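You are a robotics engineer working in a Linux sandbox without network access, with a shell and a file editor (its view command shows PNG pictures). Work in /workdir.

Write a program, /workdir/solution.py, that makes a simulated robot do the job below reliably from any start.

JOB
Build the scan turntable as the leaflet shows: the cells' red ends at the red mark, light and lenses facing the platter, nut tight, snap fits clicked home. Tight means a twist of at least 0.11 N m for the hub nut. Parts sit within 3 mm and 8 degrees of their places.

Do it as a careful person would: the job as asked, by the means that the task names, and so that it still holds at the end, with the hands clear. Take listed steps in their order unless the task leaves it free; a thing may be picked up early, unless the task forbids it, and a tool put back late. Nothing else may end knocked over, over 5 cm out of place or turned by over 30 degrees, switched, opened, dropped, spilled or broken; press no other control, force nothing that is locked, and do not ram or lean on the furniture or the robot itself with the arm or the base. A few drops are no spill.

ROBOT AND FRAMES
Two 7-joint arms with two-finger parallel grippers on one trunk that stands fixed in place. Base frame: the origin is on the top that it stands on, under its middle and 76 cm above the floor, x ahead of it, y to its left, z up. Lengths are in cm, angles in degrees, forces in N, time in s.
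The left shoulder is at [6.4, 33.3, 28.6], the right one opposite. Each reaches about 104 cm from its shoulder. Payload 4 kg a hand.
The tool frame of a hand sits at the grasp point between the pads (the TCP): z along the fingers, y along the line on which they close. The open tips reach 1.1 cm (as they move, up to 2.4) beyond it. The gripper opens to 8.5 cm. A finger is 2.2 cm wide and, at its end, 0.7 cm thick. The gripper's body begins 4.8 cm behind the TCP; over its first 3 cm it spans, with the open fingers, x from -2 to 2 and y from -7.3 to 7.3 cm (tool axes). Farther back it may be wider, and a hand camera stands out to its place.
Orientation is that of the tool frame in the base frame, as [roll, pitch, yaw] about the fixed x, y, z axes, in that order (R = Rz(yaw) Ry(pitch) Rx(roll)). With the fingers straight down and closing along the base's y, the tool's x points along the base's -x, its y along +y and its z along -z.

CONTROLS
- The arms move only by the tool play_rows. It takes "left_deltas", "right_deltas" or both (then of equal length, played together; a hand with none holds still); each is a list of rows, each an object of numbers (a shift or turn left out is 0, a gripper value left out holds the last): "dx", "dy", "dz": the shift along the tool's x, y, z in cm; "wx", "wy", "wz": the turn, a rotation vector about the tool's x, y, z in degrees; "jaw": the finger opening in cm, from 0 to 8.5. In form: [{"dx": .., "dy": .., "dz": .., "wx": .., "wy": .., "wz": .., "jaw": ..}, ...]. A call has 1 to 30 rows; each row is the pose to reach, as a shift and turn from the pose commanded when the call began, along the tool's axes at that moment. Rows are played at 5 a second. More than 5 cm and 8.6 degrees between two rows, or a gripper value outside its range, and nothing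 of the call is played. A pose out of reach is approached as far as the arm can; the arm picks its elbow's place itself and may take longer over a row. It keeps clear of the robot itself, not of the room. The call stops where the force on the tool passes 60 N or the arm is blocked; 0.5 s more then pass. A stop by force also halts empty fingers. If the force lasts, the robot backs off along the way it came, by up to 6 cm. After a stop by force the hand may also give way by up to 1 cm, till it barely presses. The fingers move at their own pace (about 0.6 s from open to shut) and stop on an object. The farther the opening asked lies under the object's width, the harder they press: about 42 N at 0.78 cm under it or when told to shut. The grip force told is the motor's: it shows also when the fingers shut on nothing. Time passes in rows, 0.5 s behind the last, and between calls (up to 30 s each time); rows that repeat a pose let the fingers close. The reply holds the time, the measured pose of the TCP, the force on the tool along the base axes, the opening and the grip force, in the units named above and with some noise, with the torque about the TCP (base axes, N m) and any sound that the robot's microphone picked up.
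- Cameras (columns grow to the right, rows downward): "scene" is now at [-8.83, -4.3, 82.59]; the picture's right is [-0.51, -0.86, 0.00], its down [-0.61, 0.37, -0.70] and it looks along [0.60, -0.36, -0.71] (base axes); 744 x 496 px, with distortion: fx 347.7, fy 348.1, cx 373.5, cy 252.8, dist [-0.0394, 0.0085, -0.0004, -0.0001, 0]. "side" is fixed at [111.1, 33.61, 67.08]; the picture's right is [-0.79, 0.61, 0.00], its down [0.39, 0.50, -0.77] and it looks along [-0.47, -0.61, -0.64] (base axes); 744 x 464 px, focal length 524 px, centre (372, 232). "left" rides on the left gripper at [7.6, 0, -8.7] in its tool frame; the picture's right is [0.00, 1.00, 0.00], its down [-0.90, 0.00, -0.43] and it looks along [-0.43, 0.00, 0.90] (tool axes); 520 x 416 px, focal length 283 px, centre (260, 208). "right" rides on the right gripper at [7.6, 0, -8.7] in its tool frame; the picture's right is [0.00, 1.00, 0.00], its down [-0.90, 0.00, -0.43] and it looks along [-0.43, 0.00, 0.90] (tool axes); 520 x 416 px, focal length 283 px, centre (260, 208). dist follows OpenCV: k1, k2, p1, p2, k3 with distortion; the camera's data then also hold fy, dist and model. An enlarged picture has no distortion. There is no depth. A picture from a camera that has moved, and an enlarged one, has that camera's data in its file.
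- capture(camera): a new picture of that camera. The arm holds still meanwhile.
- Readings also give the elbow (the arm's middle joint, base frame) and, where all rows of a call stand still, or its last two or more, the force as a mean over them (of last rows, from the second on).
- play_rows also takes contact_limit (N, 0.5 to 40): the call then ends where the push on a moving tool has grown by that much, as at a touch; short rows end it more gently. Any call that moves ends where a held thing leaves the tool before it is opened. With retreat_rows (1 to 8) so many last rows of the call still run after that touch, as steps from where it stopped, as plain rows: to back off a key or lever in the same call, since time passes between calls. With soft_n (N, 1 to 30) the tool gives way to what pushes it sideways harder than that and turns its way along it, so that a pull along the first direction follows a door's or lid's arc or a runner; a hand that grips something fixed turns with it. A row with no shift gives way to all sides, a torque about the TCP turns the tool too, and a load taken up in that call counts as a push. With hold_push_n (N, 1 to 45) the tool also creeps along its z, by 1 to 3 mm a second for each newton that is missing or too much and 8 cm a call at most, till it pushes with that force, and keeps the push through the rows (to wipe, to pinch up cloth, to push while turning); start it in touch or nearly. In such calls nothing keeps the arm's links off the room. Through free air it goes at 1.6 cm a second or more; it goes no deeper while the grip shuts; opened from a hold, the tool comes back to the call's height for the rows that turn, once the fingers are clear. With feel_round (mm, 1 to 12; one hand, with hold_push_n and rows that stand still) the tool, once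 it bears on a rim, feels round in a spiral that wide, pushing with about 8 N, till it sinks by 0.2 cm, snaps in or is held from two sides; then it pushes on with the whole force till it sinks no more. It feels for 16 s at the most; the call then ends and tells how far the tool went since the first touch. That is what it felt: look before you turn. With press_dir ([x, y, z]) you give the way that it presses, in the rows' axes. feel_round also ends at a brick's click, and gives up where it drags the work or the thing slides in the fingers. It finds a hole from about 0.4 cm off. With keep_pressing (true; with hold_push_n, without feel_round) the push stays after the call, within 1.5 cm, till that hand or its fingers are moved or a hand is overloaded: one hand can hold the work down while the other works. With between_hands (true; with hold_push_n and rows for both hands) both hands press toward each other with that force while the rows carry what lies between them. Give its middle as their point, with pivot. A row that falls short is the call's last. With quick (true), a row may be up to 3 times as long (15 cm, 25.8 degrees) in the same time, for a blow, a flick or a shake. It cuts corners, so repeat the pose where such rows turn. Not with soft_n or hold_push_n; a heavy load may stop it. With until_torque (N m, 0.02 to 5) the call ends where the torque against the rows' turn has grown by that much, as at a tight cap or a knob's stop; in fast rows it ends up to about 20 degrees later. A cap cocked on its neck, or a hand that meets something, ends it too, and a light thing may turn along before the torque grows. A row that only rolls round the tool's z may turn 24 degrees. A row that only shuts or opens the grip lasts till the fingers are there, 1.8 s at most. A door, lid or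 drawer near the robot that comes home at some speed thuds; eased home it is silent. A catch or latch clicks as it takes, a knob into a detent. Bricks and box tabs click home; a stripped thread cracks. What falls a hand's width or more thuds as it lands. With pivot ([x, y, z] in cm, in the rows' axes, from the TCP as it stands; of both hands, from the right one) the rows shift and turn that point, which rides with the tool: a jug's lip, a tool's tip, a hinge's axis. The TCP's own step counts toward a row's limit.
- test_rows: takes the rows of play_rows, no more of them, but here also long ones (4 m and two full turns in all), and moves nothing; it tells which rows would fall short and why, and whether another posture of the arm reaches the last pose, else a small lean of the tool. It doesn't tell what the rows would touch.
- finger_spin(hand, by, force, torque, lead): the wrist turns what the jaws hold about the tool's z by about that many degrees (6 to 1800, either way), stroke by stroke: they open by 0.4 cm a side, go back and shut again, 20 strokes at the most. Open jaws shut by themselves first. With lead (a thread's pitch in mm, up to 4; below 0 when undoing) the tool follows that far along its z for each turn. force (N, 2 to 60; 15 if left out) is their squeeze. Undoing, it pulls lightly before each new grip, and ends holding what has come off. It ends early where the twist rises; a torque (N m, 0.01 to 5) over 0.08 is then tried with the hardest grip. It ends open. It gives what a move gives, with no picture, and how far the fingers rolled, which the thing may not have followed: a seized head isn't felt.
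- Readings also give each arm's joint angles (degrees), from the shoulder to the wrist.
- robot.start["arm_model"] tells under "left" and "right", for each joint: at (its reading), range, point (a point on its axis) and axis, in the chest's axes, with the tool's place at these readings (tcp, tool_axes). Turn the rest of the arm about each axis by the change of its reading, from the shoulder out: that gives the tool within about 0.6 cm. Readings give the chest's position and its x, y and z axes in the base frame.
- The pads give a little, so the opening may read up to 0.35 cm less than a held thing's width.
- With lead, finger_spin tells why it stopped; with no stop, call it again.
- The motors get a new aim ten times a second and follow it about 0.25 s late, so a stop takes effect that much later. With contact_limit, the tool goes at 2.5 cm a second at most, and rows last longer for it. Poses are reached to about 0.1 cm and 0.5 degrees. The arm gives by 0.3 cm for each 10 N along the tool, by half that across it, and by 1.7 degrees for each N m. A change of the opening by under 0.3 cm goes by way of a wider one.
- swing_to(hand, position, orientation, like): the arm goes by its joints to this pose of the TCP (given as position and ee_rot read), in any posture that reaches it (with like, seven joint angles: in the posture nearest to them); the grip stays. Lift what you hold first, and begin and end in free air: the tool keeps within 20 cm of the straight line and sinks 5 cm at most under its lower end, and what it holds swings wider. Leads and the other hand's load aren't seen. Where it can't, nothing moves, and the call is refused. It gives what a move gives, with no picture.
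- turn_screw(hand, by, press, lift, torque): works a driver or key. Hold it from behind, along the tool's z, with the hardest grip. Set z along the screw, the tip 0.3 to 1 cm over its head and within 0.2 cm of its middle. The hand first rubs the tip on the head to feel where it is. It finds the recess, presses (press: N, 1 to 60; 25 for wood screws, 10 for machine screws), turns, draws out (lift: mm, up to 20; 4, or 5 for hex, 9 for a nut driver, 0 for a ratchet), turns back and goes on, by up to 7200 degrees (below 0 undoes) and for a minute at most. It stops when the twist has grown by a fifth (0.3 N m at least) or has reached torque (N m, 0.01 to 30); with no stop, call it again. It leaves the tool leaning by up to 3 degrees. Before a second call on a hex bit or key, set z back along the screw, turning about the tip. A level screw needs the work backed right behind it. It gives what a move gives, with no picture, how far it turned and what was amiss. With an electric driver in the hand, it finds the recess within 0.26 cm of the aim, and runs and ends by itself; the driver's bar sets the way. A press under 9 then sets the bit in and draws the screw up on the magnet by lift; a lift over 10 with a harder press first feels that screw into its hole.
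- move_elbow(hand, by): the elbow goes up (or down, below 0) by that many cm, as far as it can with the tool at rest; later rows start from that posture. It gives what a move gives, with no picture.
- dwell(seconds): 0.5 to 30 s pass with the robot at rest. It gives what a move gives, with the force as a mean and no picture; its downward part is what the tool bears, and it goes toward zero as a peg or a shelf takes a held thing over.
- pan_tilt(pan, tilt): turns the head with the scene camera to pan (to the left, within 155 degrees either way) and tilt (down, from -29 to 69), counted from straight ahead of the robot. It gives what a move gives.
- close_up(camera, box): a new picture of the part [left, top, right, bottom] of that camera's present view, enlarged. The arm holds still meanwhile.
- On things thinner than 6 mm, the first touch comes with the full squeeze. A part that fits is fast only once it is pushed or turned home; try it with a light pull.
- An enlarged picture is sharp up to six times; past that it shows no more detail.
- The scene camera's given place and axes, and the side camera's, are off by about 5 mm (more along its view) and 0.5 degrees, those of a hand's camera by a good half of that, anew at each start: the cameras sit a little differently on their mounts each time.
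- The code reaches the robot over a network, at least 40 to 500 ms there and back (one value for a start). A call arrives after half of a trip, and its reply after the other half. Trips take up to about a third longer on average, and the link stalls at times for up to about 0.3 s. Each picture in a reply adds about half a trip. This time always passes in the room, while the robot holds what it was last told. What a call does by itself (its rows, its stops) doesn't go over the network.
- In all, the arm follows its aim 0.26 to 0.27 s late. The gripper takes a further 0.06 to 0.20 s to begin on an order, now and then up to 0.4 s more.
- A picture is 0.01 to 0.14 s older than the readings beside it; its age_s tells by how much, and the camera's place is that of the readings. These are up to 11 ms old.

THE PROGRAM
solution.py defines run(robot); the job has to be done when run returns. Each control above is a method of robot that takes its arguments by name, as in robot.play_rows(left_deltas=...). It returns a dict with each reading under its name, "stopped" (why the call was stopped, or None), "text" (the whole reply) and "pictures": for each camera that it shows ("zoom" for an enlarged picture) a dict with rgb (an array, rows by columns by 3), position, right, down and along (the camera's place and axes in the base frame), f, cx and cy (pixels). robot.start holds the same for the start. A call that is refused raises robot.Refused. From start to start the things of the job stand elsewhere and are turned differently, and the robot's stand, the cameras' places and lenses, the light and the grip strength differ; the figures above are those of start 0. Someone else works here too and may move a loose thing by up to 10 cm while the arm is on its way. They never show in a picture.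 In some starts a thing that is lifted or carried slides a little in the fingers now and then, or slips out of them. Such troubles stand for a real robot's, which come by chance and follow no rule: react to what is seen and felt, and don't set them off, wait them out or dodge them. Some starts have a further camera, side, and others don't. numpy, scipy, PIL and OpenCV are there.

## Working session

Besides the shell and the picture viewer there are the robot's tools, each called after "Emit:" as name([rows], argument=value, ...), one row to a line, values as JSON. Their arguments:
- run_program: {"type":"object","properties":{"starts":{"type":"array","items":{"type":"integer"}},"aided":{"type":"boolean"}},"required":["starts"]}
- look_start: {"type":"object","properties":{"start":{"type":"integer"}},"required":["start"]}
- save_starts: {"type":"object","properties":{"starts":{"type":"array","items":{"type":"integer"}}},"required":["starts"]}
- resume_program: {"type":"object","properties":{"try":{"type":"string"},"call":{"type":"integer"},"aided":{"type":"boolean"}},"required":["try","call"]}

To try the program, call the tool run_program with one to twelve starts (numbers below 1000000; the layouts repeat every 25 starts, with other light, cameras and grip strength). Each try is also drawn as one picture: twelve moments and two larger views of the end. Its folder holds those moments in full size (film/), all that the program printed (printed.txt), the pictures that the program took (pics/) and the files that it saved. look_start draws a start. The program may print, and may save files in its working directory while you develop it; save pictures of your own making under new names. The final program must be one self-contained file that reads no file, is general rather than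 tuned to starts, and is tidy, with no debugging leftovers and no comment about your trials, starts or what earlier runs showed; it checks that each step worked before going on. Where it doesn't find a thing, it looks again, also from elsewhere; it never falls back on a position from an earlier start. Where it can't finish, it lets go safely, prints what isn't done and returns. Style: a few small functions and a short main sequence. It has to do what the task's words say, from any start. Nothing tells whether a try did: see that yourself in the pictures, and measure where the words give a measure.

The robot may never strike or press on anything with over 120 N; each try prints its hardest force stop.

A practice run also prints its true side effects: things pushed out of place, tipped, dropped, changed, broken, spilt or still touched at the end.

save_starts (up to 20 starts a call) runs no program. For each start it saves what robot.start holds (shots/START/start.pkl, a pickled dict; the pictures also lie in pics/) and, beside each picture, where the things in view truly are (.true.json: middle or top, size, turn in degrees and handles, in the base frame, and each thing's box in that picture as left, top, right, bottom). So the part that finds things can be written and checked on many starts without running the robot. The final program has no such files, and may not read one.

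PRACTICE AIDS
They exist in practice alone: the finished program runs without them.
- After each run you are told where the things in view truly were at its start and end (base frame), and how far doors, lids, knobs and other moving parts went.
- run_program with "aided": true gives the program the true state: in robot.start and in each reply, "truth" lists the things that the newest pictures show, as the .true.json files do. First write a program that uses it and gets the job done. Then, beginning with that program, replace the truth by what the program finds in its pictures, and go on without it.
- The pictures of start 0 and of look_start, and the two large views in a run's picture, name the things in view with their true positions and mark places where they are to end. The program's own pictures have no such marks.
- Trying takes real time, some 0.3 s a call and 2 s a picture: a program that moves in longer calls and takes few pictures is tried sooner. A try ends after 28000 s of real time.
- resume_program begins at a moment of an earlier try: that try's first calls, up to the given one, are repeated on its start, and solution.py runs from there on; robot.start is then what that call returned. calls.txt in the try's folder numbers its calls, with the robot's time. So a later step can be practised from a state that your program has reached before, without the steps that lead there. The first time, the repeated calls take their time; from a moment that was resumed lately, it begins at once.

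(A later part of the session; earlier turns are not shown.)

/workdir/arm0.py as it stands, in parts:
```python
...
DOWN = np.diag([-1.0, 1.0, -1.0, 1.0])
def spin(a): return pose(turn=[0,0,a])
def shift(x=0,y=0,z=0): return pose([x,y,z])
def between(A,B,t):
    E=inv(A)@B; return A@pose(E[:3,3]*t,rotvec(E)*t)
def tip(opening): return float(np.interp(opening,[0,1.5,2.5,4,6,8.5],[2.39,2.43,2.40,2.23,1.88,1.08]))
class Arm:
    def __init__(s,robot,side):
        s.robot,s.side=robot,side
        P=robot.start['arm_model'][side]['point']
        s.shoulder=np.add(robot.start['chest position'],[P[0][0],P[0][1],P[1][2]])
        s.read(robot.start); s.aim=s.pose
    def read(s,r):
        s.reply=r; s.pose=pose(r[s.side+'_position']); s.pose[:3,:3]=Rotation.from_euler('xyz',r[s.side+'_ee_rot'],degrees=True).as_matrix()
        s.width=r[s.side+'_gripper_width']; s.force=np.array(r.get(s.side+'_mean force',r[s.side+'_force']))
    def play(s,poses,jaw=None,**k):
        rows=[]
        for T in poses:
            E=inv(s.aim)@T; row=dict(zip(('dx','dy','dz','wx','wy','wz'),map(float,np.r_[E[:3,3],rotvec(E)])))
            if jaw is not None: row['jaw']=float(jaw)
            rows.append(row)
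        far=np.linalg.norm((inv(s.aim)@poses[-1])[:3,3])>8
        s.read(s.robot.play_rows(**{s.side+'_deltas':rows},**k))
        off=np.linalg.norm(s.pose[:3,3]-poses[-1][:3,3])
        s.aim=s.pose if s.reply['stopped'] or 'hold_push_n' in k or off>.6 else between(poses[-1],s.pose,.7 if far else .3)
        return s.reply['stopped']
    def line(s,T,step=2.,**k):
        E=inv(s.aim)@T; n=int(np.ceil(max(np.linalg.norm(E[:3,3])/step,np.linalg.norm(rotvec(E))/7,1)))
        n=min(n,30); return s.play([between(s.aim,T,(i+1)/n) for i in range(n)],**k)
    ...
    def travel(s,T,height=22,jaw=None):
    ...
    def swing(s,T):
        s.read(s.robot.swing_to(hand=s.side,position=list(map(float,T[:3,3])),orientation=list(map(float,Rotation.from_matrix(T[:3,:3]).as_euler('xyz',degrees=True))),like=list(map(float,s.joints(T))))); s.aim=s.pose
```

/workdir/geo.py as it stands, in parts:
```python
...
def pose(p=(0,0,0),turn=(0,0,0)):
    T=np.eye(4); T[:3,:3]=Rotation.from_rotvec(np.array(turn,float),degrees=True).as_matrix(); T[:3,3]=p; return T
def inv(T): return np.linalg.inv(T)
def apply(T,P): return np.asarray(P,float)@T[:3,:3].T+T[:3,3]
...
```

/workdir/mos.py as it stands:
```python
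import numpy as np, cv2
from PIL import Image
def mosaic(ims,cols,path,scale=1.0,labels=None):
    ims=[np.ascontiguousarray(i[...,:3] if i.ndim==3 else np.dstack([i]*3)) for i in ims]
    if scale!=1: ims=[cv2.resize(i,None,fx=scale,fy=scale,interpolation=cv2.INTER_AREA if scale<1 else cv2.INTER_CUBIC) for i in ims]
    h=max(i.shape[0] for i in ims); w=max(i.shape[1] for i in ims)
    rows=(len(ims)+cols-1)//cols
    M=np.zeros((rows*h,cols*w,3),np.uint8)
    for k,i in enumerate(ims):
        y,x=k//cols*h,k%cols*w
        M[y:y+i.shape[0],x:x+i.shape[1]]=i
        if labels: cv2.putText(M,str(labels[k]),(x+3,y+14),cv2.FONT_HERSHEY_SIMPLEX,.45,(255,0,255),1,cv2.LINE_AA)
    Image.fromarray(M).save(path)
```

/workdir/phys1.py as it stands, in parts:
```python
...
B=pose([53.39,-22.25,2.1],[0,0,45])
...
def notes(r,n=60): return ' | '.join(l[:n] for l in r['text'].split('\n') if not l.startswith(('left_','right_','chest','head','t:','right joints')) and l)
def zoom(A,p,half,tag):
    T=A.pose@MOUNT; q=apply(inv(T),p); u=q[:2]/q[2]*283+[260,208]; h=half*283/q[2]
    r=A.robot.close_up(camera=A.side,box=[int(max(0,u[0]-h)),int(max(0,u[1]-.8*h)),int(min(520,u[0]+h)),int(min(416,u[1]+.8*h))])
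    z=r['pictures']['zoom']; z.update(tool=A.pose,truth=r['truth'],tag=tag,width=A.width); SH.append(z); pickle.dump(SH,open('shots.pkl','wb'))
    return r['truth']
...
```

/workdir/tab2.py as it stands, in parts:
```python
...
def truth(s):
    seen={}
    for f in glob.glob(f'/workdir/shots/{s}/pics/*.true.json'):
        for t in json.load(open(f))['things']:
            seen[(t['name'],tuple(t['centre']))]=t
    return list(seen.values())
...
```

```bash
cd /workdir && cut -c1-330 runs/016_start43/log.txt | grep -v '^down\|^grip\|hover\|^open' | sed 's/stopped in row [0-9]* (right hand): the force on the tool.*/STOP/; s/ w [0-9.]* F//'
```

```text
===== card
touch [ 0.06 -0.08  0.  ] [-0.6 -0.9  0.4] STOP
push [ 0.03 -0.05 -0.01] [-1.7   0.07  7.07] 
rest [ 0.03 -0.04 -0.01] [-1.72  0.17  7.09] 
pull 0.10 [ 0.03 -0.04 -0.01] [-1.34  0.1   4.78] 
pull 0.15 [-0.    0.   -0.03] [-1.14  0.31  4.85] 
pull 0.20 [-0.08 -0.04 -0.02] [-0.31 -0.13  0.38] 
pull 0.30 [ 0.02 -0.01  0.08] [ 0.02  0.06 -0.18] 
pull 0.40 [-0.07 -0.03  0.29] [ 0.04  0.16 -0.37] 
back [ 0.05 -0.04  0.  ] [0.1 0.  4.8] 
push [ 0.05 -0.03  0.  ] [-1.91  0.55  9.03] 
 end base frame [-14.31  -3.58   2.1 ] tool [-0.01  0.01  4.66] yaw -135.0 tilt 0 [0.4 3.7]
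===== cell
touch [-0.02 -0.03  0.37] [ 1.  -0.5 -2. ] STOP
feel 2.0s [-0.01 -0.04 -0.06] [-0.99  0.89  4.96] the right tool went since the first touch: [0.0, 0.01, -0.34 | heard: snap | stopped in row 3 (right hand): it sank and bears again, or i
the right tool went since the first touch: [0.0, 0.01, -0.34] | heard: snap | stopped in row 3 (right hand): it sank and bears again, or is held from two sides; the commanded pose is now the measured one
push [-0.01 -0.04 -0.07] [-1.9  -0.13  7.3 ] 
rest [-0.01 -0.04 -0.07] [-1.93 -0.16  7.34] 
pull 0.10 [-0.01 -0.04 -0.07] [-1.38  0.32  5.35] 
pull 0.15 [-0.01 -0.04 -0.07] [-0.9   0.05  2.76] 
pull 0.20 [-0.01 -0.04 -0.07] [-0.11  0.1   0.38] 
pull 0.30 [-0.02 -0.04 -0.06] [ 0.67  0.56 -2.86] 
pull 0.40 [-0.01 -0.01  0.03] [ 0.44  0.27 -6.  ] 
back [-0.01 -0.    0.03] [-1.1 -0.2  5.2] 
push [-0.01 -0.03 -0.08] [-3.16 -0.08  8.35] 
 end base frame [-14.24   0.74   1.  ] tool [-0.02  0.04  5.46] yaw 45.0 tilt 12 [0.2 1.8]
===== cover
touch [-0.02 -0.05 -0.  ] [ 1.2 -0.6 -2.4] heard: snap | STOP
push [-0.02 -0.05 -0.  ] [-0.76 -1.32  7.41] 
rest [-0.02 -0.05 -0.  ] [-0.28 -1.22  6.06] 
pull 0.10 [-0.02 -0.05 -0.  ] [ 0.   -1.3   3.71] 
pull 0.15 [-0.02 -0.05 -0.  ] [-0.28 -3.22  1.95] 
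pull 0.20 [-0.02 -0.05 -0.  ] [ 0.3  -2.76 -0.58] 
pull 0.30 [-0.02 -0.05 -0.  ] [ 2.2  -1.54 -3.23] 
pull 0.40 [-0.04  0.04  0.08] [ 0.74  0.38 -8.08] 
back [-0.05  0.03  0.03] [-2.9  1.  -1. ] 
push [-0.05  0.03  0.03] [-5.1   0.65  9.45] 
 end base frame [-14.24   0.03   2.9 ] tool [ 2.42 -0.02  5.45] yaw 45.0 tilt 0 [1.6 4.1]
===== knob
touch [-0.29 -0.05  0.95] [-1.3  0.4  0.5] STOP
feel 17.2s [-0.36 -0.32  0.91] [-0.21 -0.12  7.86] the right tool went since the first touch: [0.17, 0.1, 0.01]
the right tool went since the first touch: [0.17, 0.1, 0.01]
push [-0.37 -0.34  0.9 ] [ 0.11 -0.17  7.9 ] 
rest [-0.36 -0.32  0.91] [0.02 0.23 6.1 ] 
pull 0.10 [-0.35 -0.33  0.91] [-0.01 -0.84  4.71] 
pull 0.15 [-0.34 -0.34  0.91] [ 0.1  -0.57  4.16] 
pull 0.20 [-0.25 -0.29  0.97] [0.49 0.13 2.48] 
pull 0.30 [-0.25 -0.29  0.98] [-0.06 -0.36  0.62] 
pull 0.40 [-0.29 -0.27  1.17] [0.07 0.21 0.01] 
back [-0.35 -0.39  0.93] [-0.2 -0.2  3.9] 
push [-0.37 -0.44  0.92] [-1.15 -0.44  9.  ] 
 end base frame [-14.45  -5.98   3.6 ] tool [2.03 0.53 6.22] yaw -118.0 tilt 90 [2.1 5.2]
===== motor
touch [ 0.06 -0.06  0.52] [-1.3 -1.   0. ] STOP
feel 2.3s [ 0.14 -0.04 -0.01] [-2.51 -1.34  5.18] the right tool went since the first touch: [-0.07, -0.04, -0 | heard: snap | stopped in row 3 (right hand): it sank and bears again, or i
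the right tool went since the first touch: [-0.07, -0.04, -0.5] | heard: snap | stopped in row 3 (right hand): it sank and bears again, or is held from two sides; the commanded pose is now the measured one
push [ 0.14 -0.04 -0.01] [-1.81 -0.84  6.62] 
rest [ 0.14 -0.04 -0.01] [-1.92 -0.59  6.71] 
pull 0.10 [ 0.14 -0.04 -0.01] [-0.17  0.76  4.14] 
pull 0.15 [ 0.14 -0.04 -0.01] [0.67 1.93 2.52] 
pull 0.20 [ 0.14 -0.03 -0.01] [ 2.75 -0.19  0.43] 
pull 0.30 [ 0.14 -0.04 -0.01] [ 1.42  0.72 -2.58] 
pull 0.40 [ 0.14 -0.04 -0.01] [ 3.31 -0.84 -7.89] 
back [ 0.14 -0.05 -0.01] [-0.9 -1.3  1.4] 
push [ 0.14 -0.05 -0.01] [-3.07 -1.94  8.61] 
 end base frame [-7.74  0.03  1.5 ] tool [-0.02  0.03  4.98] yaw -135.0 tilt 0 [0. 3.]
===== wheel
touch [-0.04 -0.    0.79] [-0.2 -0.3  0.6] STOP
feel 8.2s [ 0.3  -0.13 -0.31] [-0.14 -0.5   7.13] the right tool went since the first touch: [-0.35, -0.15, -1 | heard: snap, pop | stopped in row 3 (right hand): it sank and bears again, or i
the right tool went since the first touch: [-0.35, -0.15, -1.07] | heard: snap, pop | stopped in row 3 (right hand): it sank and bears again, or is held from two sides; the commanded pose is now the measured one
push [ 0.27 -0.11 -0.34] [-0.94 -0.38  6.68] 
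rest [ 0.24 -0.07 -0.34] [-0.77 -0.04  7.05] 
pull 0.10 [ 0.24 -0.09 -0.33] [-0.18 -0.99  4.82] 
pull 0.15 [ 0.23 -0.09 -0.34] [ 0.1  -0.74  5.03] 
pull 0.20 [ 0.28 -0.1  -0.32] [1.69 0.02 2.79] 
pull 0.30 [ 0.27 -0.13 -0.18] [ 2.77 -0.9  -0.69] 
pull 0.40 [ 0.29 -0.08 -0.13] [ 0.94 -0.44 -0.81] 
back [ 0.3  -0.09 -0.31] [ 0.  -0.2  2.7] 
push [ 0.28 -0.08 -0.32] [-1.3  -0.39  9.03] 
 end base frame [-7.81  0.1   2.8 ] tool [ 0.19 -0.02  5.15] yaw -135.0 tilt 0 [1.9 3.6]
===== bush
touch [-0.08 -0.04 -0.19] [-0.2  0.8  3.2] 
push [-0.08 -0.04 -0.19] [-1.34  0.34  6.89] 
rest [-0.08 -0.03 -0.19] [-1.25  0.11  6.4 ] 
 end base frame [-0.1   0.03  1.8 ] tool [-0.18 -0.02  5.63] yaw -134.0 tilt 0 [1.3 2.3]
===== roller
touch [-0.13  0.01  1.25] [-1.   0.8 -0.4] STOP
feel 18.2s [-0.15 -0.04 -0.13] [-1.12 -0.64  7.32] the right tool went since the first touch: [-0.01, -0.04, 0.
the right tool went since the first touch: [-0.01, -0.04, 0.0]
push [-0.18 -0.04 -0.13] [-1.19  6.05  7.71] 
rest [-0.21 -0.04 -0.13] [-1.04  5.98  6.9 ] 
pull 0.10 [-0.25 -0.04 -0.16] [-0.89  5.71  5.38] 
pull 0.15 [-0.29 -0.05 -0.16] [-0.79  4.97  4.12] 
pull 0.20 [-0.29 -0.05 -0.16] [-0.63  4.64  2.31] 
pull 0.30 [-0.29 -0.05 -0.16] [ 0.23  4.94 -1.11] 
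pull 0.40 [-0.27 -0.06 -0.04] [-1.2   4.63 -2.04] 
back [-0.28 -0.05 -0.14] [-1.5  3.3  2.9] 
push [-0.27 -0.06 -0.15] [-4.22  2.75  9.59] 
 end base frame [ 4.78 -0.04  1.2 ] tool [ 0.4  -0.21  5.21] yaw 45.0 tilt 11 [0.  2.5]
===== roller
touch [-0.1   0.04 -0.02] [ 0.6 -0.4  0.9] STOP
push [-0.07  0.05 -0.03] [-2.24 -0.74  7.47] 
rest [-0.06  0.05 -0.03] [-1.97 -0.72  8.52] 
pull 0.10 [-0.05  0.05 -0.03] [-0.55 -1.42  6.1 ] 
pull 0.15 [-0.05  0.05 -0.03] [-0.59 -0.94  4.25] 
pull 0.20 [-0.08  0.05 -0.03] [ 0.84 -1.16  2.21] 
pull 0.30 [-0.1   0.04  0.08] [ 0.16  0.12 -0.08] 
pull 0.40 [-0.08  0.04  0.15] [0.19 0.06 0.14] 
back [-0.1   0.01 -0.03] [-1.7 -1.5  4.4] 
push [-0.08  0.01 -0.03] [-1.86 -0.6   8.86] 
 end base frame [-2.43  4.2   1.2 ] tool [0.05 0.04 5.52] yaw -15.0 tilt 11 [0.  2.5]
===== roller
touch [-0.   -0.11  1.29] [ 0.6 -2.4 -0.1] STOP
feel 8.6s [-0.   -0.05 -0.13] [ 0.3  -2.02  6.67] the right tool went since the first touch: [-0.12, -0.05, 0. | stopped in row 3 (right hand): it sank and bears again, or i
the right tool went since the first touch: [-0.12, -0.05, 0.01] | stopped in row 3 (right hand): it sank and bears again, or is held from two sides; the commanded pose is now the measured one
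push [ 0.01  0.   -0.15] [-2.05 -0.3   6.79] 
rest [ 0.03 -0.01 -0.12] [-0.95  0.66  5.88] 
pull 0.10 [ 0.04 -0.01 -0.12] [-1.14  0.53  5.8 ] 
pull 0.15 [ 0.04 -0.02 -0.12] [-1.15  0.31  5.97] 
pull 0.20 [ 0.04 -0.01 -0.12] [-0.2  -0.92  3.95] 
pull 0.30 [-0.01 -0.05 -0.13] [ 0.62 -0.9   0.78] 
pull 0.40 [-0.01 -0.08  0.08] [ 0.49 -0.59 -0.48] 
back [ 0.06 -0.   -0.13] [-2.3 -0.4  4.2] 
push [ 0.07  0.01 -0.14] [-3.5  -0.59  9.32] 
 end base frame [-2.36 -4.07  1.2 ] tool [-0.13  0.12  5.36] yaw -75.0 tilt 14 [-0.1  2.6]
===== platter
touch [ 0.08 -0.05  0.3 ] [0.1 0.4 0. ] STOP
push [ 0.08 -0.05  0.3 ] [-1.8  -0.35  5.5 ] 
rest [ 0.09 -0.05  0.3 ] [-1.78 -0.11  6.04] 
 end base frame [-0.03 -0.04  3.4 ] tool [ 0.02 -0.02  5.71] yaw 45.0 tilt 0 [2.3 4.5]
===== nut
touch [-0.06  0.01  0.66] [-0.6 -0.2  0.2] STOP
feel 7.8s [-0.04  0.01  0.64] [-0.89 -0.49  7.61] the right tool went since the first touch: [-0.06, -0.03, -0 | stopped in row 3 (right hand): it sank and bears again, or i
the right tool went since the first touch: [-0.06, -0.03, -0.02] | stopped in row 3 (right hand): it sank and bears again, or is held from two sides; the commanded pose is now the measured one
 felt base frame [-0.03 -0.04  6.2 ] tool [0.05 0.06 1.84] yaw 45.0 tilt 0 [5.2 7.1]
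spin [0.05 0.01 0.46] [ 0.09 -0.13 -0.06] fingers rolled: 720.0 | strokes: 5
fingers rolled: 720.0 | strokes: 5 [0.0, -0.01, -0.03]
 spun base frame [0.04 0.03 6.  ] tool [-0.02  0.01  1.86] yaw 46.0 tilt 0 [5.  6.9]
spin [ 0.01 -0.07  0.29] [-0.29 -0.12 -0.06] fingers rolled: 720.0 | strokes: 5
fingers rolled: 720.0 | strokes: 5 [-0.01, 0.04, 0.0]
 spun base frame [-0.03 -0.04  5.8 ] tool [0.01 0.02 1.89] yaw 48.0 tilt 0 [4.8 6.7]
spin [0.01 0.   0.22] [-0.31  0.02 -0.07] fingers rolled: 720.0 | strokes: 5
fingers rolled: 720.0 | strokes: 5 [-0.02, -0.03, -0.03]
 spun base frame [0.04 0.03 5.6 ] tool [-0.06  0.01  2.02] yaw 58.0 tilt 0 [4.6 6.5]
 end base frame [0.04 0.03 5.6 ] tool [0.05 0.08 6.02] yaw 58.0 tilt 0 [4.6 6.5]
===== stage
touch [0.05 0.04 0.09] [-2.4 -1.3  0.2] heard: snap | STOP
push [0.05 0.05 0.09] [-5.68 -1.47  6.91] 
rest [0.05 0.05 0.09] [-5.36 -1.87  6.69] 
pull 0.10 [0.05 0.05 0.09] [-4.81 -1.26  4.98] 
pull 0.15 [0.04 0.05 0.09] [-4.46 -1.39  3.38] 
pull 0.20 [0.04 0.05 0.09] [-3.66 -1.19  1.4 ] 
pull 0.30 [0.04 0.04 0.13] [-2.29 -1.13 -2.2 ] 
pull 0.40 [0.04 0.02 0.18] [-2.65 -1.31 -4.86] 
back [0.05 0.05 0.09] [-5.1 -2.3  0.2] 
push [0.04 0.04 0.09] [-7.48 -2.17  8.84] 
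 end base frame [ 0.11 -0.04  5.5 ] tool [-0.85 -0.03  5.33] yaw -134.0 tilt 0 [3.8 7.2]
===== mast
touch [ 0.06  0.04 -0.13] [-0.1  0.1  1.7] 
push [ 0.06  0.01 -0.23] [-0.5  -2.02  5.94] heard: snap
rest [ 0.06  0.01 -0.23] [-0.89 -2.66  6.96] 
pull 0.10 [ 0.06 -0.01 -0.23] [-0.57 -2.41  5.61] 
pull 0.15 [ 0.07 -0.   -0.23] [ 0.08 -2.28  4.02] 
pull 0.20 [ 0.07 -0.   -0.23] [ 0.   -2.27  3.91] 
pull 0.30 [ 0.06  0.01 -0.23] [ 0.87 -2.4   0.84] 
pull 0.40 [ 0.06  0.01 -0.23] [ 2.35 -2.01 -1.98] 
back [ 0.06  0.01 -0.23] [-0.2 -1.7  3.4] 
push [ 0.07 -0.   -0.23] [-1.33 -3.39  8.11] 
 end base frame [ 8.17 -0.04  6.7 ] tool [-1.69  0.18  8.84] yaw 46.0 tilt 0 [ 0.  13.4]
===== light
touch [-0.12 -0.02  0.06] [-0.4 -1.5 -0.7] heard: snap | STOP
push [-0.12 -0.02  0.05] [-4.07 -3.22  7.71] 
rest [-0.11 -0.01  0.05] [-3.62 -2.96  7.91] 
pull 0.10 [-0.11 -0.02  0.05] [-2.06 -3.44  5.62] 
pull 0.15 [-0.11 -0.02  0.05] [-1.32 -3.25  3.77] 
pull 0.20 [-0.12 -0.02  0.05] [-0.61 -3.32  1.73] 
pull 0.30 [-0.12 -0.01  0.06] [ 0.79 -2.62 -2.26] 
pull 0.40 [-0.11 -0.02  0.06] [-0.13 -2.58 -4.16] 
back [-0.11 -0.01  0.06] [-2.1 -3.6  2.1] 
push [-0.11 -0.02  0.05] [-4.73 -4.06  8.8 ] 
 end base frame [ 7.04 -0.04  9.2 ] tool [-1.99  0.02  5.13] yaw 44.0 tilt 0 [ 8.2 10.2]
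```

```bash
cd /workdir && grep -n close_up runs/016_start43/calls.txt | tr '\n' ';'; grep -n finger runs/016_start43/calls.txt; python3 - <<'E'
import pickle
from mos import *
S=pickle.load(open('runs/016_start43/shots.pkl','rb'))
print([(i,z['tag']) for i,z in enumerate(S)])
sel=[z for z in S if 'hover' in z['tag'] and 'roller' not in z['tag']]+[z for z in S if z['tag'] in('roller hover',)][:1]+[z for z in S if z['tag'] in ('wheel end','light end')]
mosaic([z['rgb'] for z in sel],5,'pics/m.png',.6,labels=[z['tag'] for z in sel])
E
```

```text
7:7 22.6 s close_up;11:11 29.6 s close_up;25:25 50.5 s close_up;29:29 58.3 s close_up;33:33 64.1 s close_up;48:48 86.8 s close_up;53:53 97.6 s close_up;57:57 103.6 s close_up;71:71 124.4 s close_up;75:75 132.2 s close_up;79:79 137.2 s close_up;94:94 174.6 s close_up;98:98 182.1 s close_up;102:102 188.1 s close_up;117:117 210.7 s close_up;121:121 219.3 s close_up;125:125 225.9 s close_up;140:140 254.4 s close_up;144:144 262.2 s close_up;148:148 267.8 s close_up;155:155 278.6 s close_up;159:159 285.4 s close_up;163:163 290.6 s close_up;178:178 328.7 s close_up;182:182 335.7 s close_up;186:186 341.2 s close_up;200:200 362.1 s close_up;204:204 369.7 s close_up;208:208 376.5 s close_up;223:223 405.4 s close_up;227:227 414.3 s close_up;231:231 419.6 s close_up;238:238 430.8 s close_up;242:242 437.4 s close_up;246:246 441.9 s close_up;249:249 453.9 s close_up;251:251 503.6 s close_up;253:253 562.0 s close_up;255:255 620.7 s close_up;258:258 623.2 s close_up;262:262 635.5 s close_up;266:266 641.1 s close_up;280:280 662.6 s close_up;284:284 669.8 s close_up;288:288 675.6 s close_up;302:302 696.4 s close_up;306:306 703.9 s close_up;310:310 710.9 s close_up;324:324 732.2 s close_up;250:250 503.5 s finger_spin
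252:252 561.9 s finger_spin
254:254 620.6 s finger_spin
[(0, 'card grip'), (1, 'card hover'), (2, 'card end'), (3, 'cell grip'), (4, 'cell hover'), (5, 'cell end'), (6, 'cover grip'), (7, 'cover hover'), (8, 'cover end'), (9, 'knob grip'), (10, 'knob hover'), (11, 'knob end'), (12, 'motor grip'), (13, 'motor hover'), (14, 'motor end'), (15, 'wheel grip'), (16, 'wheel hover'), (17, 'wheel end'), (18, 'bush grip'), (19, 'bush hover'), (20, 'bush end'), (21, 'roller grip'), (22, 'roller hover'), (23, 'roller end'), (24, 'roller grip'), (25, 'roller hover'), (26, 'roller end'), (27, 'roller grip'), (28, 'roller hover'), (29, 'roller end'), (30, 'platter grip'), (31, 'platter hover'), (32, 'platter end'), (33, 'nut grip'), (34, 'nut hover'), (35, 'nut felt'), (36, 'nut spun'), (37, 'nut spun'), (38, 'nut spun'), (39, 'nut end'), (40, 'stage grip'), (41, 'stage hover'), (42, 'stage end'), (43, 'mast grip'), (44, 'mast hover'), (45, 'mast end'), (46, 'light grip'), (47, 'light hover'), (48, 'light end')]
```

View /workdir/pics/m.png

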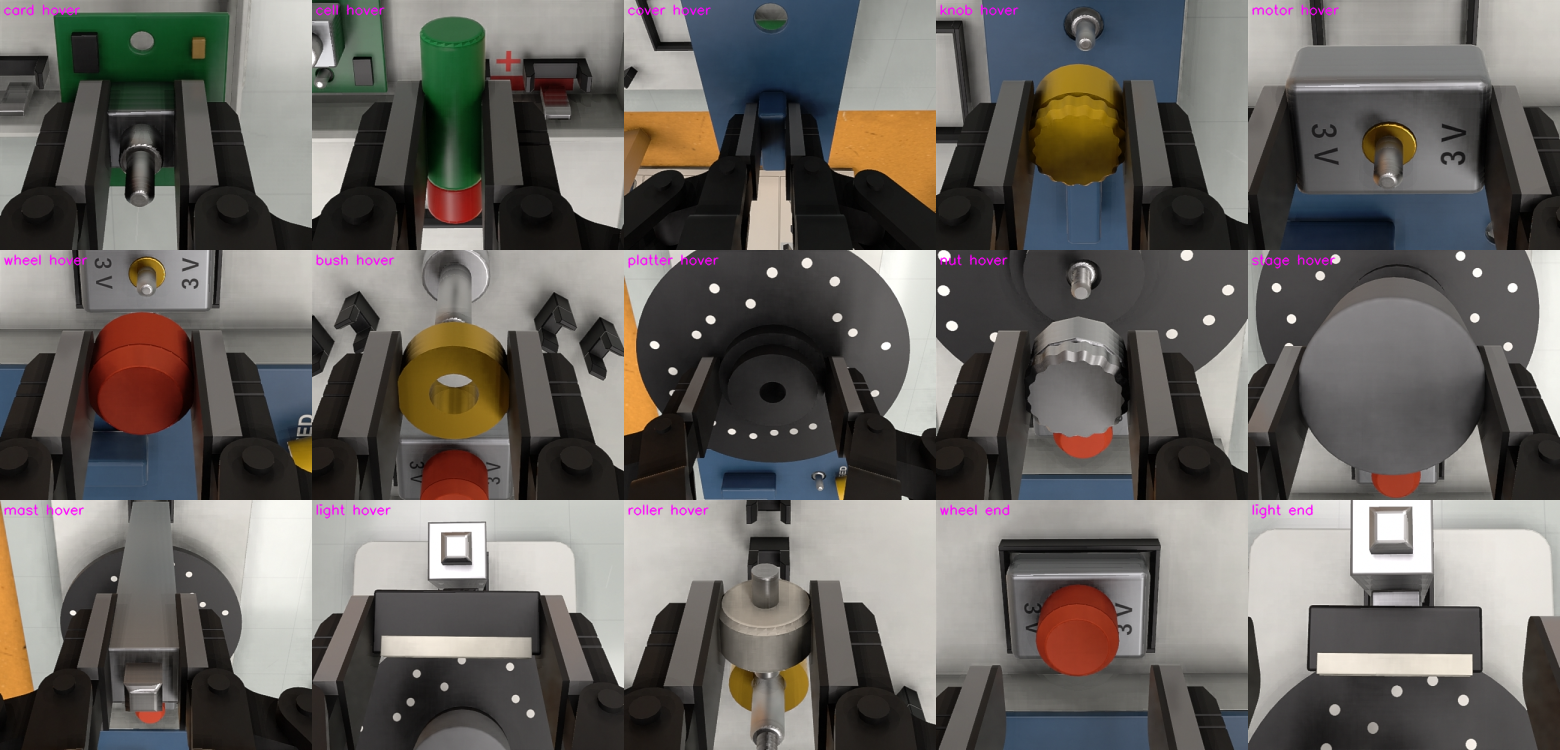

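```bash
cd /workdir && sed -i "s/        P=robot.start\['arm_model'\]\[side\]\['point'\]/        P=[[6,33 if side=='left' else -33,0],[0,0,0]]/" arm0.py && cat > phys3.py <<'E'
import sys; sys.path.insert(0,'/workdir')
from phys1 import *
def run(robot):
    A=Arm(robot,'right'); G=spin(0)
    def show(n): print(n,apply(inv(B),A.pose[:3,3]),'w',A.width,'F',A.force,A.reply['right_wrist_torque'],notes(A.reply,50))
    def tr():
        for t in zoom(A,apply(B,[-7.74,0,3]),4,''):
            if t['name'] in('gear motor','drive wheel'): print('   ',t['name'],apply(inv(B),t['centre']),t['yaw'],t['tilt'])
    def at(x,y,z):
        T=A.aim.copy(); T[:3,3]=apply(B,[x,y,z]); return T
    def settle(T):
        A.line(T,step=1)
        for k in range(6):
            if np.linalg.norm((A.pose-T)[:2,3])<.035: break
            A.play([T])
        show('settled %d'%k)
    show('start'); z0=2.0+.25+2.4
    for trial in range(2):
        settle(at(-7.74,0,z0+1.3))
        for z in (.8,.5,.3,.2,.1,.05,0,-.05,-.1):
            A.play([at(-7.74,0,z0+z)]*2); show(z)
            if 'snap' in A.reply['text']: break
        tr()
        A.line(shift(z=1.5)@A.aim,step=.2,contact_limit=6); show('lift'); tr()
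E
cp phys3.py solution.py
```

```text
(no output)
```

Emit:
resume_program(try="016_start43", call=125, aided=true)

```text
start 43: the program ran to its end; ended at 267 s after 27 calls; force stops 2, the hardest at 66 N; side effects: none; picture: runs/017_start43/film.png
truly, at the start (base frame, cm): control card middle [24.7, -56.6, 2.6], turned 91.0 degrees; support roller middle [58.0, -39.6, 2.1], turned 45.0 degrees; support roller middle [62.2, -35.4, 2.1], turned 45.0 degrees; support roller middle [66.5, -31.1, 2.1], turned 45.0 degrees; thrust bush middle [51.6, -1.6, 0.5], turned 148.0 degrees; dotted platter middle [68.9, -4.6, 2.0], turned 45.0 degrees; gear motor middle [44.1, -56.4, 2.4], turned -164.0 degrees; drive wheel middle [31.5, -51.9, 1.8], turned 101.0 degrees; battery cell middle [54.4, -47.8, 1.6], turned -33.0 degrees; battery cell middle [46.3, -49.0, 1.6], turned 128.0 degrees; battery cover middle [26.5, -40.5, 2.2], turned 134.0 degrees; speed knob middle [34.1, -21.7, 0.9], turned -157.0 degrees; hub nut middle [71.4, -15.0, 1.9], turned 51.0 degrees; prop stage middle [77.0, -20.4, 2.6], turned -129.0 degrees; camera mast middle [41.8, -10.1, 6.7], turned -29.0 degrees; fill light middle [82.7, 3.1, 1.9], turned 18.0 degrees
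truly, at the end (base frame, cm): control card middle [46.1, -34.9, 4.2], turned -133.0 degrees; support roller middle [58.0, -39.6, 2.1], turned 45.0 degrees; support roller middle [62.3, -35.4, 2.1], turned 45.0 degrees; support roller middle [66.5, -31.1, 2.1], turned 45.0 degrees; thrust bush middle [51.6, -1.6, 0.5], turned 148.0 degrees; dotted platter middle [69.0, -4.6, 2.0], turned 45.0 degrees; gear motor middle [48.0, -27.9, 3.6], turned -134.0 degrees; drive wheel middle [31.6, -51.9, 1.8], turned 101.0 degrees; battery cell middle [54.4, -47.8, 1.6], turned -33.0 degrees; battery cell middle [43.0, -31.9, 3.1], turned 45.0 degrees; battery cover middle [43.5, -32.5, 5.0], turned 45.0 degrees; speed knob middle [47.8, -36.4, 5.7], turned -119.0 degrees; hub nut middle [71.5, -15.0, 1.9], turned 51.0 degrees; prop stage middle [77.0, -20.4, 2.6], turned -129.0 degrees; camera mast middle [41.8, -10.1, 6.7], turned -29.0 degrees; fill light middle [82.7, 3.1, 1.9], turned 18.0 degrees
[-0.04, -0.02, 0.01] 
0.8 [-7.75 -0.06  5.51] w 0.02 F [-0.2 -1.1 -0.2] [0.01, -0.01, 0.01] 
0.5 [-7.7  -0.08  5.38] w 0.02 F [-0.6  1.2  3.8] [-0.02, 0.02, -0.02] 
0.3 [-7.7  -0.08  5.37] w 0.02 F [-1.8 -1.5 10.9] [-0.06, 0.02, -0.02] 
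0.2 [-7.69 -0.07  5.37] w 0.02 F [-2.5 -0.9 14.8] [-0.03, 0.05, 0.01] 
0.1 [-7.69 -0.07  5.36] w 0.02 F [-4.9 -0.6 18.6] [-0.05, 0.08, -0.01] 
0.05 [-7.69 -0.06  5.35] w 0.02 F [-4.9 -3.3 30.6] [-0.16, 0.07, 0.0] 
0 [-7.71 -0.06  5.35] w 0.02 F [-7.6 -1.5 44.6] [-0.14, 0.15, -0.08] 
-0.05 [-7.69 -0.05  5.37] w 0.02 F [-2.3  0.4  5. ] [0.02, 0.02, -0.07] stops so far: 1, the hardest at 63 N | stopped in row 2 (right hand): the force on the to
-0.1 [-7.69 -0.05  5.36] w 0.02 F [-7.  -1.1 21.1] [-0.1, 0.12, -0.03] stops so far: 1, the hardest at 63 N
    gear motor [-7.81 -0.18  1.5 ] -134.0 0
    drive wheel [-36.37  -5.56  -0.3 ] 101.0 0
lift [-7.77 -0.08  6.01] w 0.02 F [-0.2  1.   0.2] [0.02, -0.02, -0.02] stops so far: 1, the hardest at 63 N
    gear motor [-7.81 -0.18  1.5 ] -134.0 0
    drive wheel [-36.37  -5.56  -0.3 ] 101.0 0
settled 1 [-7.72  0.03  5.92] w 0.02 F [ 0.2  0.3 -0.2] [-0.02, -0.03, 0.01] stops so far: 1, the hardest at 63 N
0.8 [-7.73 -0.02  5.44] w 0.02 F [-0.2  0.1 -0.3] [0.01, 0.0, 0.0] stops so far: 1, the hardest at 63 N
0.5 [-7.68 -0.03  5.4 ] w 0.02 F [ 0.  -0.7  4.8] [0.0, 0.0, 0.01] stops so far: 1, the hardest at 63 N
0.3 [-7.68 -0.03  5.4 ] w 0.02 F [-1.6 -1.7 10.1] [-0.04, 0.02, -0.03] stops so far: 1, the hardest at 63 N
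0.2 [-7.68 -0.03  5.39] w 0.02 F [-2.3 -1.6 15.1] [-0.09, 0.06, 0.01] stops so far: 1, the hardest at 63 N
0.1 [-7.68 -0.03  5.39] w 0.02 F [-5.3  0.6 20.9] [-0.03, 0.13, -0.04] stops so far: 1, the hardest at 63 N
0.05 [-7.69 -0.02  5.38] w 0.02 F [-7.4 -0.4 33.5] [-0.09, 0.1, -0.01] stops so far: 1, the hardest at 63 N
0 [-7.69 -0.01  5.37] w 0.02 F [-9.8 -1.  49.5] [-0.18, 0.19, 0.02] stops so far: 1, the hardest at 63 N
-0.05 [-7.69  0.07  5.39] w 0.02 F [-1.5 -0.1  4.6] [-0.02, -0.02, 0.01] stops so far: 2, the hardest at 66 N | stopped in row 2 (right hand): the force on the to
-0.1 [-7.7   0.06  5.38] w 0.02 F [-6.8 -1.  22.3] [-0.09, 0.11, 0.0] stops so far: 2, the hardest at 66 N
    gear motor [-7.81 -0.18  1.5 ] -134.0 0
    drive wheel [-36.37  -5.56  -0.3 ] 101.0 0
lift [-7.69 -0.07  5.91] w 0.02 F [-0.2  0.5  0.5] [-0.03, 0.01, 0.03] stops so far: 2, the hardest at 66 N
    gear motor [-7.81 -0.18  1.5 ] -134.0 0
    drive wheel [-36.37  -5.56  -0.3 ] 101.0 0
```

```bash
cd /workdir && head -3 runs/017_start43/printed.txt; python3 - <<'E'
s=open('arm0.py').read()
s=s.replace("else between(poses[-1],s.pose,.7 if far else .3)","else between(poses[-1],s.pose,0 if np.linalg.norm(s.force)>2 else .7 if far else .3)")
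open('arm0.py','w').write(s)
E
cat > phys3.py <<'E'
import sys; sys.path.insert(0,'/workdir')
from phys1 import *
def run(robot):
    L=Arm(robot,'left'); A=Arm(robot,'right')
    L.travel(pose([30,50,42],[0,0,180])@DOWN,height=42)
    A.swing(pose([45,-45,25],[0,0,160])@DOWN)
    def show(n): print(n,apply(inv(B),A.pose[:3,3]),'w',A.width,'F',A.force,notes(A.reply,50))
    T=B@shift(-14,8.5,3.5)@spin(90)@DOWN
    A.travel(T,jaw=0); 
    for y in (7.7,7.6,7.5,7.4,7.3,7.2,7.1):
        A.play([B@shift(-14,y,3.5)@spin(90)@DOWN]*3); show(y)
        if np.linalg.norm(A.force)>15: break
    A.line(T)
    P=lambda n:[pose([*t['centre'][:2],t['foot_top_z'][0]],[0,0,t['yaw']]) for t in truth(18) if t['name']==n][0]
    def tr():
        for t in zoom(A,apply(B,[-7.74,0,3]),4,''):
            if t['name'] in('gear motor','drive wheel'): print('   ',t['name'],apply(inv(B),t['centre']),t['yaw'],t['tilt'])
    def settle(T):
        A.line(T,step=1)
        for k in range(6):
            if np.linalg.norm((A.pose-T)[:2,3])<.035: break
            A.play([T])
    for name,w,tz,z0 in (('gear motor',4.4,.75,0),('drive wheel',2.4,.25,1.95)):
        G=shift(z=tz)@spin(0 if w>3 else 90)@DOWN@shift(z=-tip(w))
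        A.travel(shift(z=3)@P(name)@G,jaw=w+1.2,height=12); settle(shift(z=1)@P(name)@G); A.line(P(name)@G,step=.5); A.play([A.aim]*2,jaw=0)
        Q=B@pose([-7.74,0,z0],[0,0,180 if w>3 else 0])
        A.travel(shift(z=3)@Q@G,height=12)
        for trial in range(1 if w>3 else 3):
            settle(shift(z=1.3)@Q@G)
            for z in (.8,.5,.3,.2,.1,.05,0,-.05,-.1):
                A.play([shift(z=z)@Q@G]*2); print(z,(inv(Q)@A.pose@inv(G))[:3,3],A.force,notes(A.reply))
                if 'snap' in A.reply['text'] or A.force[2]>8: break
            tr()
            if w>3: A.play([A.aim]*2,jaw=w+1); A.line(shift(z=3)@A.aim)
            else: A.line(shift(z=1.5)@A.aim,step=.2,contact_limit=6); show('lift'); tr()
E
cp phys3.py solution.py
```

```text
start [-7.42 -0.48 10.39] w 0.02 F [ 0.3  0.6 -0.4] [0.01, -0.02, 0.0] 3.27 times; it has an f, cx and cy of its own
settled 0 [-7.75  0.03  6.04] w 0.02 F [-0.9  0.   0.6] [-0.04, -0.02, 0.01] 
0.8 [-7.75 -0.06  5.51] w 0.02 F [-0.2 -1.1 -0.2] [0.01, -0.01, 0.01] 
```

Emit:
run_program(starts=[43], aided=true)

```text
start 43: the program ran to its end; ended at 114 s after 90 calls; force stops 0; side effects: turn wheel is still touched; picture: runs/018_start43/film.png
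truly, at the start (base frame, cm): control card middle [24.7, -56.6, 2.6], turned 91.0 degrees; support roller middle [58.0, -39.6, 2.1], turned 45.0 degrees; support roller middle [62.2, -35.4, 2.1], turned 45.0 degrees; support roller middle [66.5, -31.1, 2.1], turned 45.0 degrees; thrust bush middle [51.6, -1.6, 0.5], turned 148.0 degrees; dotted platter middle [68.9, -4.6, 2.0], turned 45.0 degrees; gear motor middle [44.1, -56.4, 2.4], turned -164.0 degrees; drive wheel middle [31.5, -51.9, 1.8], turned 101.0 degrees; battery cell middle [54.4, -47.8, 1.6], turned -33.0 degrees; battery cell middle [46.3, -49.0, 1.6], turned 128.0 degrees; battery cover middle [26.5, -40.5, 2.2], turned 134.0 degrees; speed knob middle [34.1, -21.7, 0.9], turned -157.0 degrees; hub nut middle [71.4, -15.0, 1.9], turned 51.0 degrees; prop stage middle [77.0, -20.4, 2.6], turned -129.0 degrees; camera mast middle [41.8, -10.1, 6.7], turned -29.0 degrees; fill light middle [82.7, 3.1, 1.9], turned 18.0 degrees
truly, at the end (base frame, cm): control card middle [24.7, -56.6, 2.6], turned 91.0 degrees; support roller middle [58.0, -39.6, 2.1], turned 45.0 degrees; support roller middle [62.2, -35.4, 2.1], turned 45.0 degrees; support roller middle [66.5, -31.1, 2.1], turned 45.0 degrees; thrust bush middle [51.6, -1.6, 0.5], turned 148.0 degrees; dotted platter middle [68.9, -4.6, 2.0], turned 45.0 degrees; gear motor middle [48.0, -27.7, 5.0], turned -135.0 degrees; drive wheel middle [48.0, -27.7, 6.2], turned 46.0 degrees; battery cell middle [54.4, -47.8, 1.6], turned -33.0 degrees; battery cell middle [46.3, -49.0, 1.6], turned 128.0 degrees; battery cover middle [26.5, -40.5, 2.2], turned 134.0 degrees; speed knob middle [34.1, -21.7, 0.9], turned -157.0 degrees; hub nut middle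 [71.4, -15.0, 1.9], turned 51.0 degrees; prop stage middle [77.0, -20.4, 2.6], turned -129.0 degrees; camera mast middle [41.8, -10.1, 6.7], turned -29.0 degrees; fill light middle [82.7, 3.1, 1.9], turned 18.0 degrees
  2.38  0.18] 
7.3 [-14.     7.57   3.51] w 0.0 F [-2.05  3.79  0.61] 
7.2 [-13.99   7.56   3.52] w 0.0 F [-2.85  5.61  0.39] 
7.1 [-14.02   7.56   3.52] w 0.0 F [-3.93  7.14  1.22] 
0.8 [ 0.09 -0.06  0.74] [-0.4  0.3 -1.2] 
0.5 [ 0.09 -0.04  0.53] [ 0.4  0.2 -0.8] 
0.3 [0.11 0.   0.29] [-1.2 -1.4 -1.7] 
0.2 [0.1  0.   0.29] [-2.1 -2.4  0.3] 
0.1 [0.09 0.   0.21] [-1.6 -2.2  1.7] 
0.05 [ 0.1  -0.04  0.14] [-1.1 -2.3 -0.4] 
0 [ 0.09 -0.05  0.13] [ 0.2 -3.4  0.2] 
-0.05 [ 0.09 -0.03  0.11] [-2.8 -2.5  1.7] 
-0.1 [ 0.14 -0.01  0.02] [-1.  -4.2  2.4] heard: snap
    gear motor [-7.81 -0.04  1.5 ] -135.0 0
    drive wheel [-36.44  -5.49  -0.3 ] 101.0 0
0.8 [0.   0.04 0.85] [-0.6 -1.3 -0.5] 
0.5 [0.01 0.04 0.5 ] [-0.1 -0.7 -0.1] 
0.3 [0.02 0.03 0.26] [ 0.4 -0.5  0.9] 
0.2 [0.02 0.03 0.27] [ 0.2 -0.1  0.1] 
0.1 [-0.   -0.    0.12] [0.1 0.  0.2] 
0.05 [0.02 0.01 0.07] [-2.7 -2.4  1.9] 
0 [0.01 0.04 0.07] [-0.6 -1.3  2.1] 
-0.05 [0.   0.03 0.06] [-0.8 -0.2  2. ] 
-0.1 [-0.04  0.04 -0.01] [-0.8 -1.   0.1] heard: snap
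    gear motor [-7.81 -0.04  1.5 ] -135.0 0
    drive wheel [-7.81 -0.04  2.8 ] 46.0 0
lift [-7.77  0.05  4.58] w 2.4 F [ 0.8  0.8 -0.2] heard: pop | stopped in row 3 (right hand): the force on the to
    gear motor [-7.74  0.03  1.5 ] -135.0 0
    drive wheel [-7.74  0.03  2.8 ] 46.0 0
0.8 [-0.   -0.01  0.77] [-0.4  0.7 -1.8] 
0.5 [ 0.03 -0.01  0.48] [ 0.   0.2 -1. ] 
0.3 [0.01 0.   0.39] [-0.2 -0.1 -0.2] 
0.2 [0.01 0.02 0.25] [0.1 0.1 0.3] 
0.1 [-0.05  0.01  0.1 ] [-1.  -0.1 -0.5] 
0.05 [0.02 0.04 0.09] [ 0.1 -0.8 -0.6] 
0 [0.01 0.03 0.07] [-0.6 -1.   2.6] 
-0.05 [0.01 0.03 0.06] [-1.3  0.7  2.9] 
-0.1 [ 0.03  0.04 -0.03] [-1.2 -0.3  3. ] 
    gear motor [-7.74  0.03  1.5 ] -135.0 0
    drive wheel [-7.74  0.03  2.8 ] 46.0 0
lift [-7.79  0.02  5.93] w 2.4 F [ 0.2  0.6 -1.5] 
    gear motor [-7.81 -0.04  2.8 ] -135.0 0
    drive wheel [-7.81 -0.04  4.1 ] 46.0 0
0.8 [-0.01  0.01  0.77] [ 0.  -1.  -0.3] 
0.5 [-0.04  0.06  0.46] [-0.1  0.1 -1.7] 
0.3 [-0.01  0.07  0.32] [ 0.4 -0.2 -1.2] 
0.2 [-0.04 -0.01  0.25] [-0.2  0.6 -0.3] 
0.1 [-0.07 -0.05  0.09] [ 0.5  0.9 -0.8] 
0.05 [ 0.02 -0.02  0.09] [-0.9 -0.3 -0.5] 
0 [ 0.02 -0.02  0.07] [-0.1 -1.   2.4] 
-0.05 [ 0.02 -0.02  0.07] [-0.3 -0.8  3.7] 
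-0.1 [ 0.02 -0.02  0.06] [0.3 0.1 2.7] 
    gear motor [-7.67 -0.04  1.6 ] -135.0 0
    drive wheel [-7.67 -0.04  2.9 ] 46.0 0
lift [-7.67 -0.01  5.95] w 2.4 F [ 0.6 -0.7  0.6] 
    gear motor [-7.67 -0.04  2.9 ] -135.0 0
    drive wheel [-7.67 -0.04  4.2 ] 46.0 0
```

```bash
cd /workdir && cat runs/018_start43/printed.txt | head -40
```

```text
7.7 [-14.     7.69   3.48] w 0.0 F [-0.05 -0.29  0.22] 
7.6 [-13.96   7.59   3.5 ] w 0.0 F [-0.02  0.06  0.05] 
7.5 [-13.96   7.59   3.51] w 0.0 F [-0.1  -0.02  0.04] 
7.4 [-13.99   7.57   3.51] w 0.0 F [-0.77  2.38  0.18] 
7.3 [-14.     7.57   3.51] w 0.0 F [-2.05  3.79  0.61] 
7.2 [-13.99   7.56   3.52] w 0.0 F [-2.85  5.61  0.39] 
7.1 [-14.02   7.56   3.52] w 0.0 F [-3.93  7.14  1.22] 
0.8 [ 0.09 -0.06  0.74] [-0.4  0.3 -1.2] 
0.5 [ 0.09 -0.04  0.53] [ 0.4  0.2 -0.8] 
0.3 [0.11 0.   0.29] [-1.2 -1.4 -1.7] 
0.2 [0.1  0.   0.29] [-2.1 -2.4  0.3] 
0.1 [0.09 0.   0.21] [-1.6 -2.2  1.7] 
0.05 [ 0.1  -0.04  0.14] [-1.1 -2.3 -0.4] 
0 [ 0.09 -0.05  0.13] [ 0.2 -3.4  0.2] 
-0.05 [ 0.09 -0.03  0.11] [-2.8 -2.5  1.7] 
-0.1 [ 0.14 -0.01  0.02] [-1.  -4.2  2.4] heard: snap
    gear motor [-7.81 -0.04  1.5 ] -135.0 0
    drive wheel [-36.44  -5.49  -0.3 ] 101.0 0
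0.8 [0.   0.04 0.85] [-0.6 -1.3 -0.5] 
0.5 [0.01 0.04 0.5 ] [-0.1 -0.7 -0.1] 
0.3 [0.02 0.03 0.26] [ 0.4 -0.5  0.9] 
0.2 [0.02 0.03 0.27] [ 0.2 -0.1  0.1] 
0.1 [-0.   -0.    0.12] [0.1 0.  0.2] 
0.05 [0.02 0.01 0.07] [-2.7 -2.4  1.9] 
0 [0.01 0.04 0.07] [-0.6 -1.3  2.1] 
-0.05 [0.   0.03 0.06] [-0.8 -0.2  2. ] 
-0.1 [-0.04  0.04 -0.01] [-0.8 -1.   0.1] heard: snap
    gear motor [-7.81 -0.04  1.5 ] -135.0 0
    drive wheel [-7.81 -0.04  2.8 ] 46.0 0
lift [-7.77  0.05  4.58] w 2.4 F [ 0.8  0.8 -0.2] heard: pop | stopped in row 3 (right hand): the force on the to
    gear motor [-7.74  0.03  1.5 ] -135.0 0
    drive wheel [-7.74  0.03  2.8 ] 46.0 0
0.8 [-0.   -0.01  0.77] [-0.4  0.7 -1.8] 
0.5 [ 0.03 -0.01  0.48] [ 0.   0.2 -1. ] 
0.3 [0.01 0.   0.39] [-0.2 -0.1 -0.2] 
0.2 [0.01 0.02 0.25] [0.1 0.1 0.3] 
0.1 [-0.05  0.01  0.1 ] [-1.  -0.1 -0.5] 
0.05 [0.02 0.04 0.09] [ 0.1 -0.8 -0.6] 
0 [0.01 0.03 0.07] [-0.6 -1.   2.6] 
-0.05 [0.01 0.03 0.06] [-1.3  0.7  2.9] 
```

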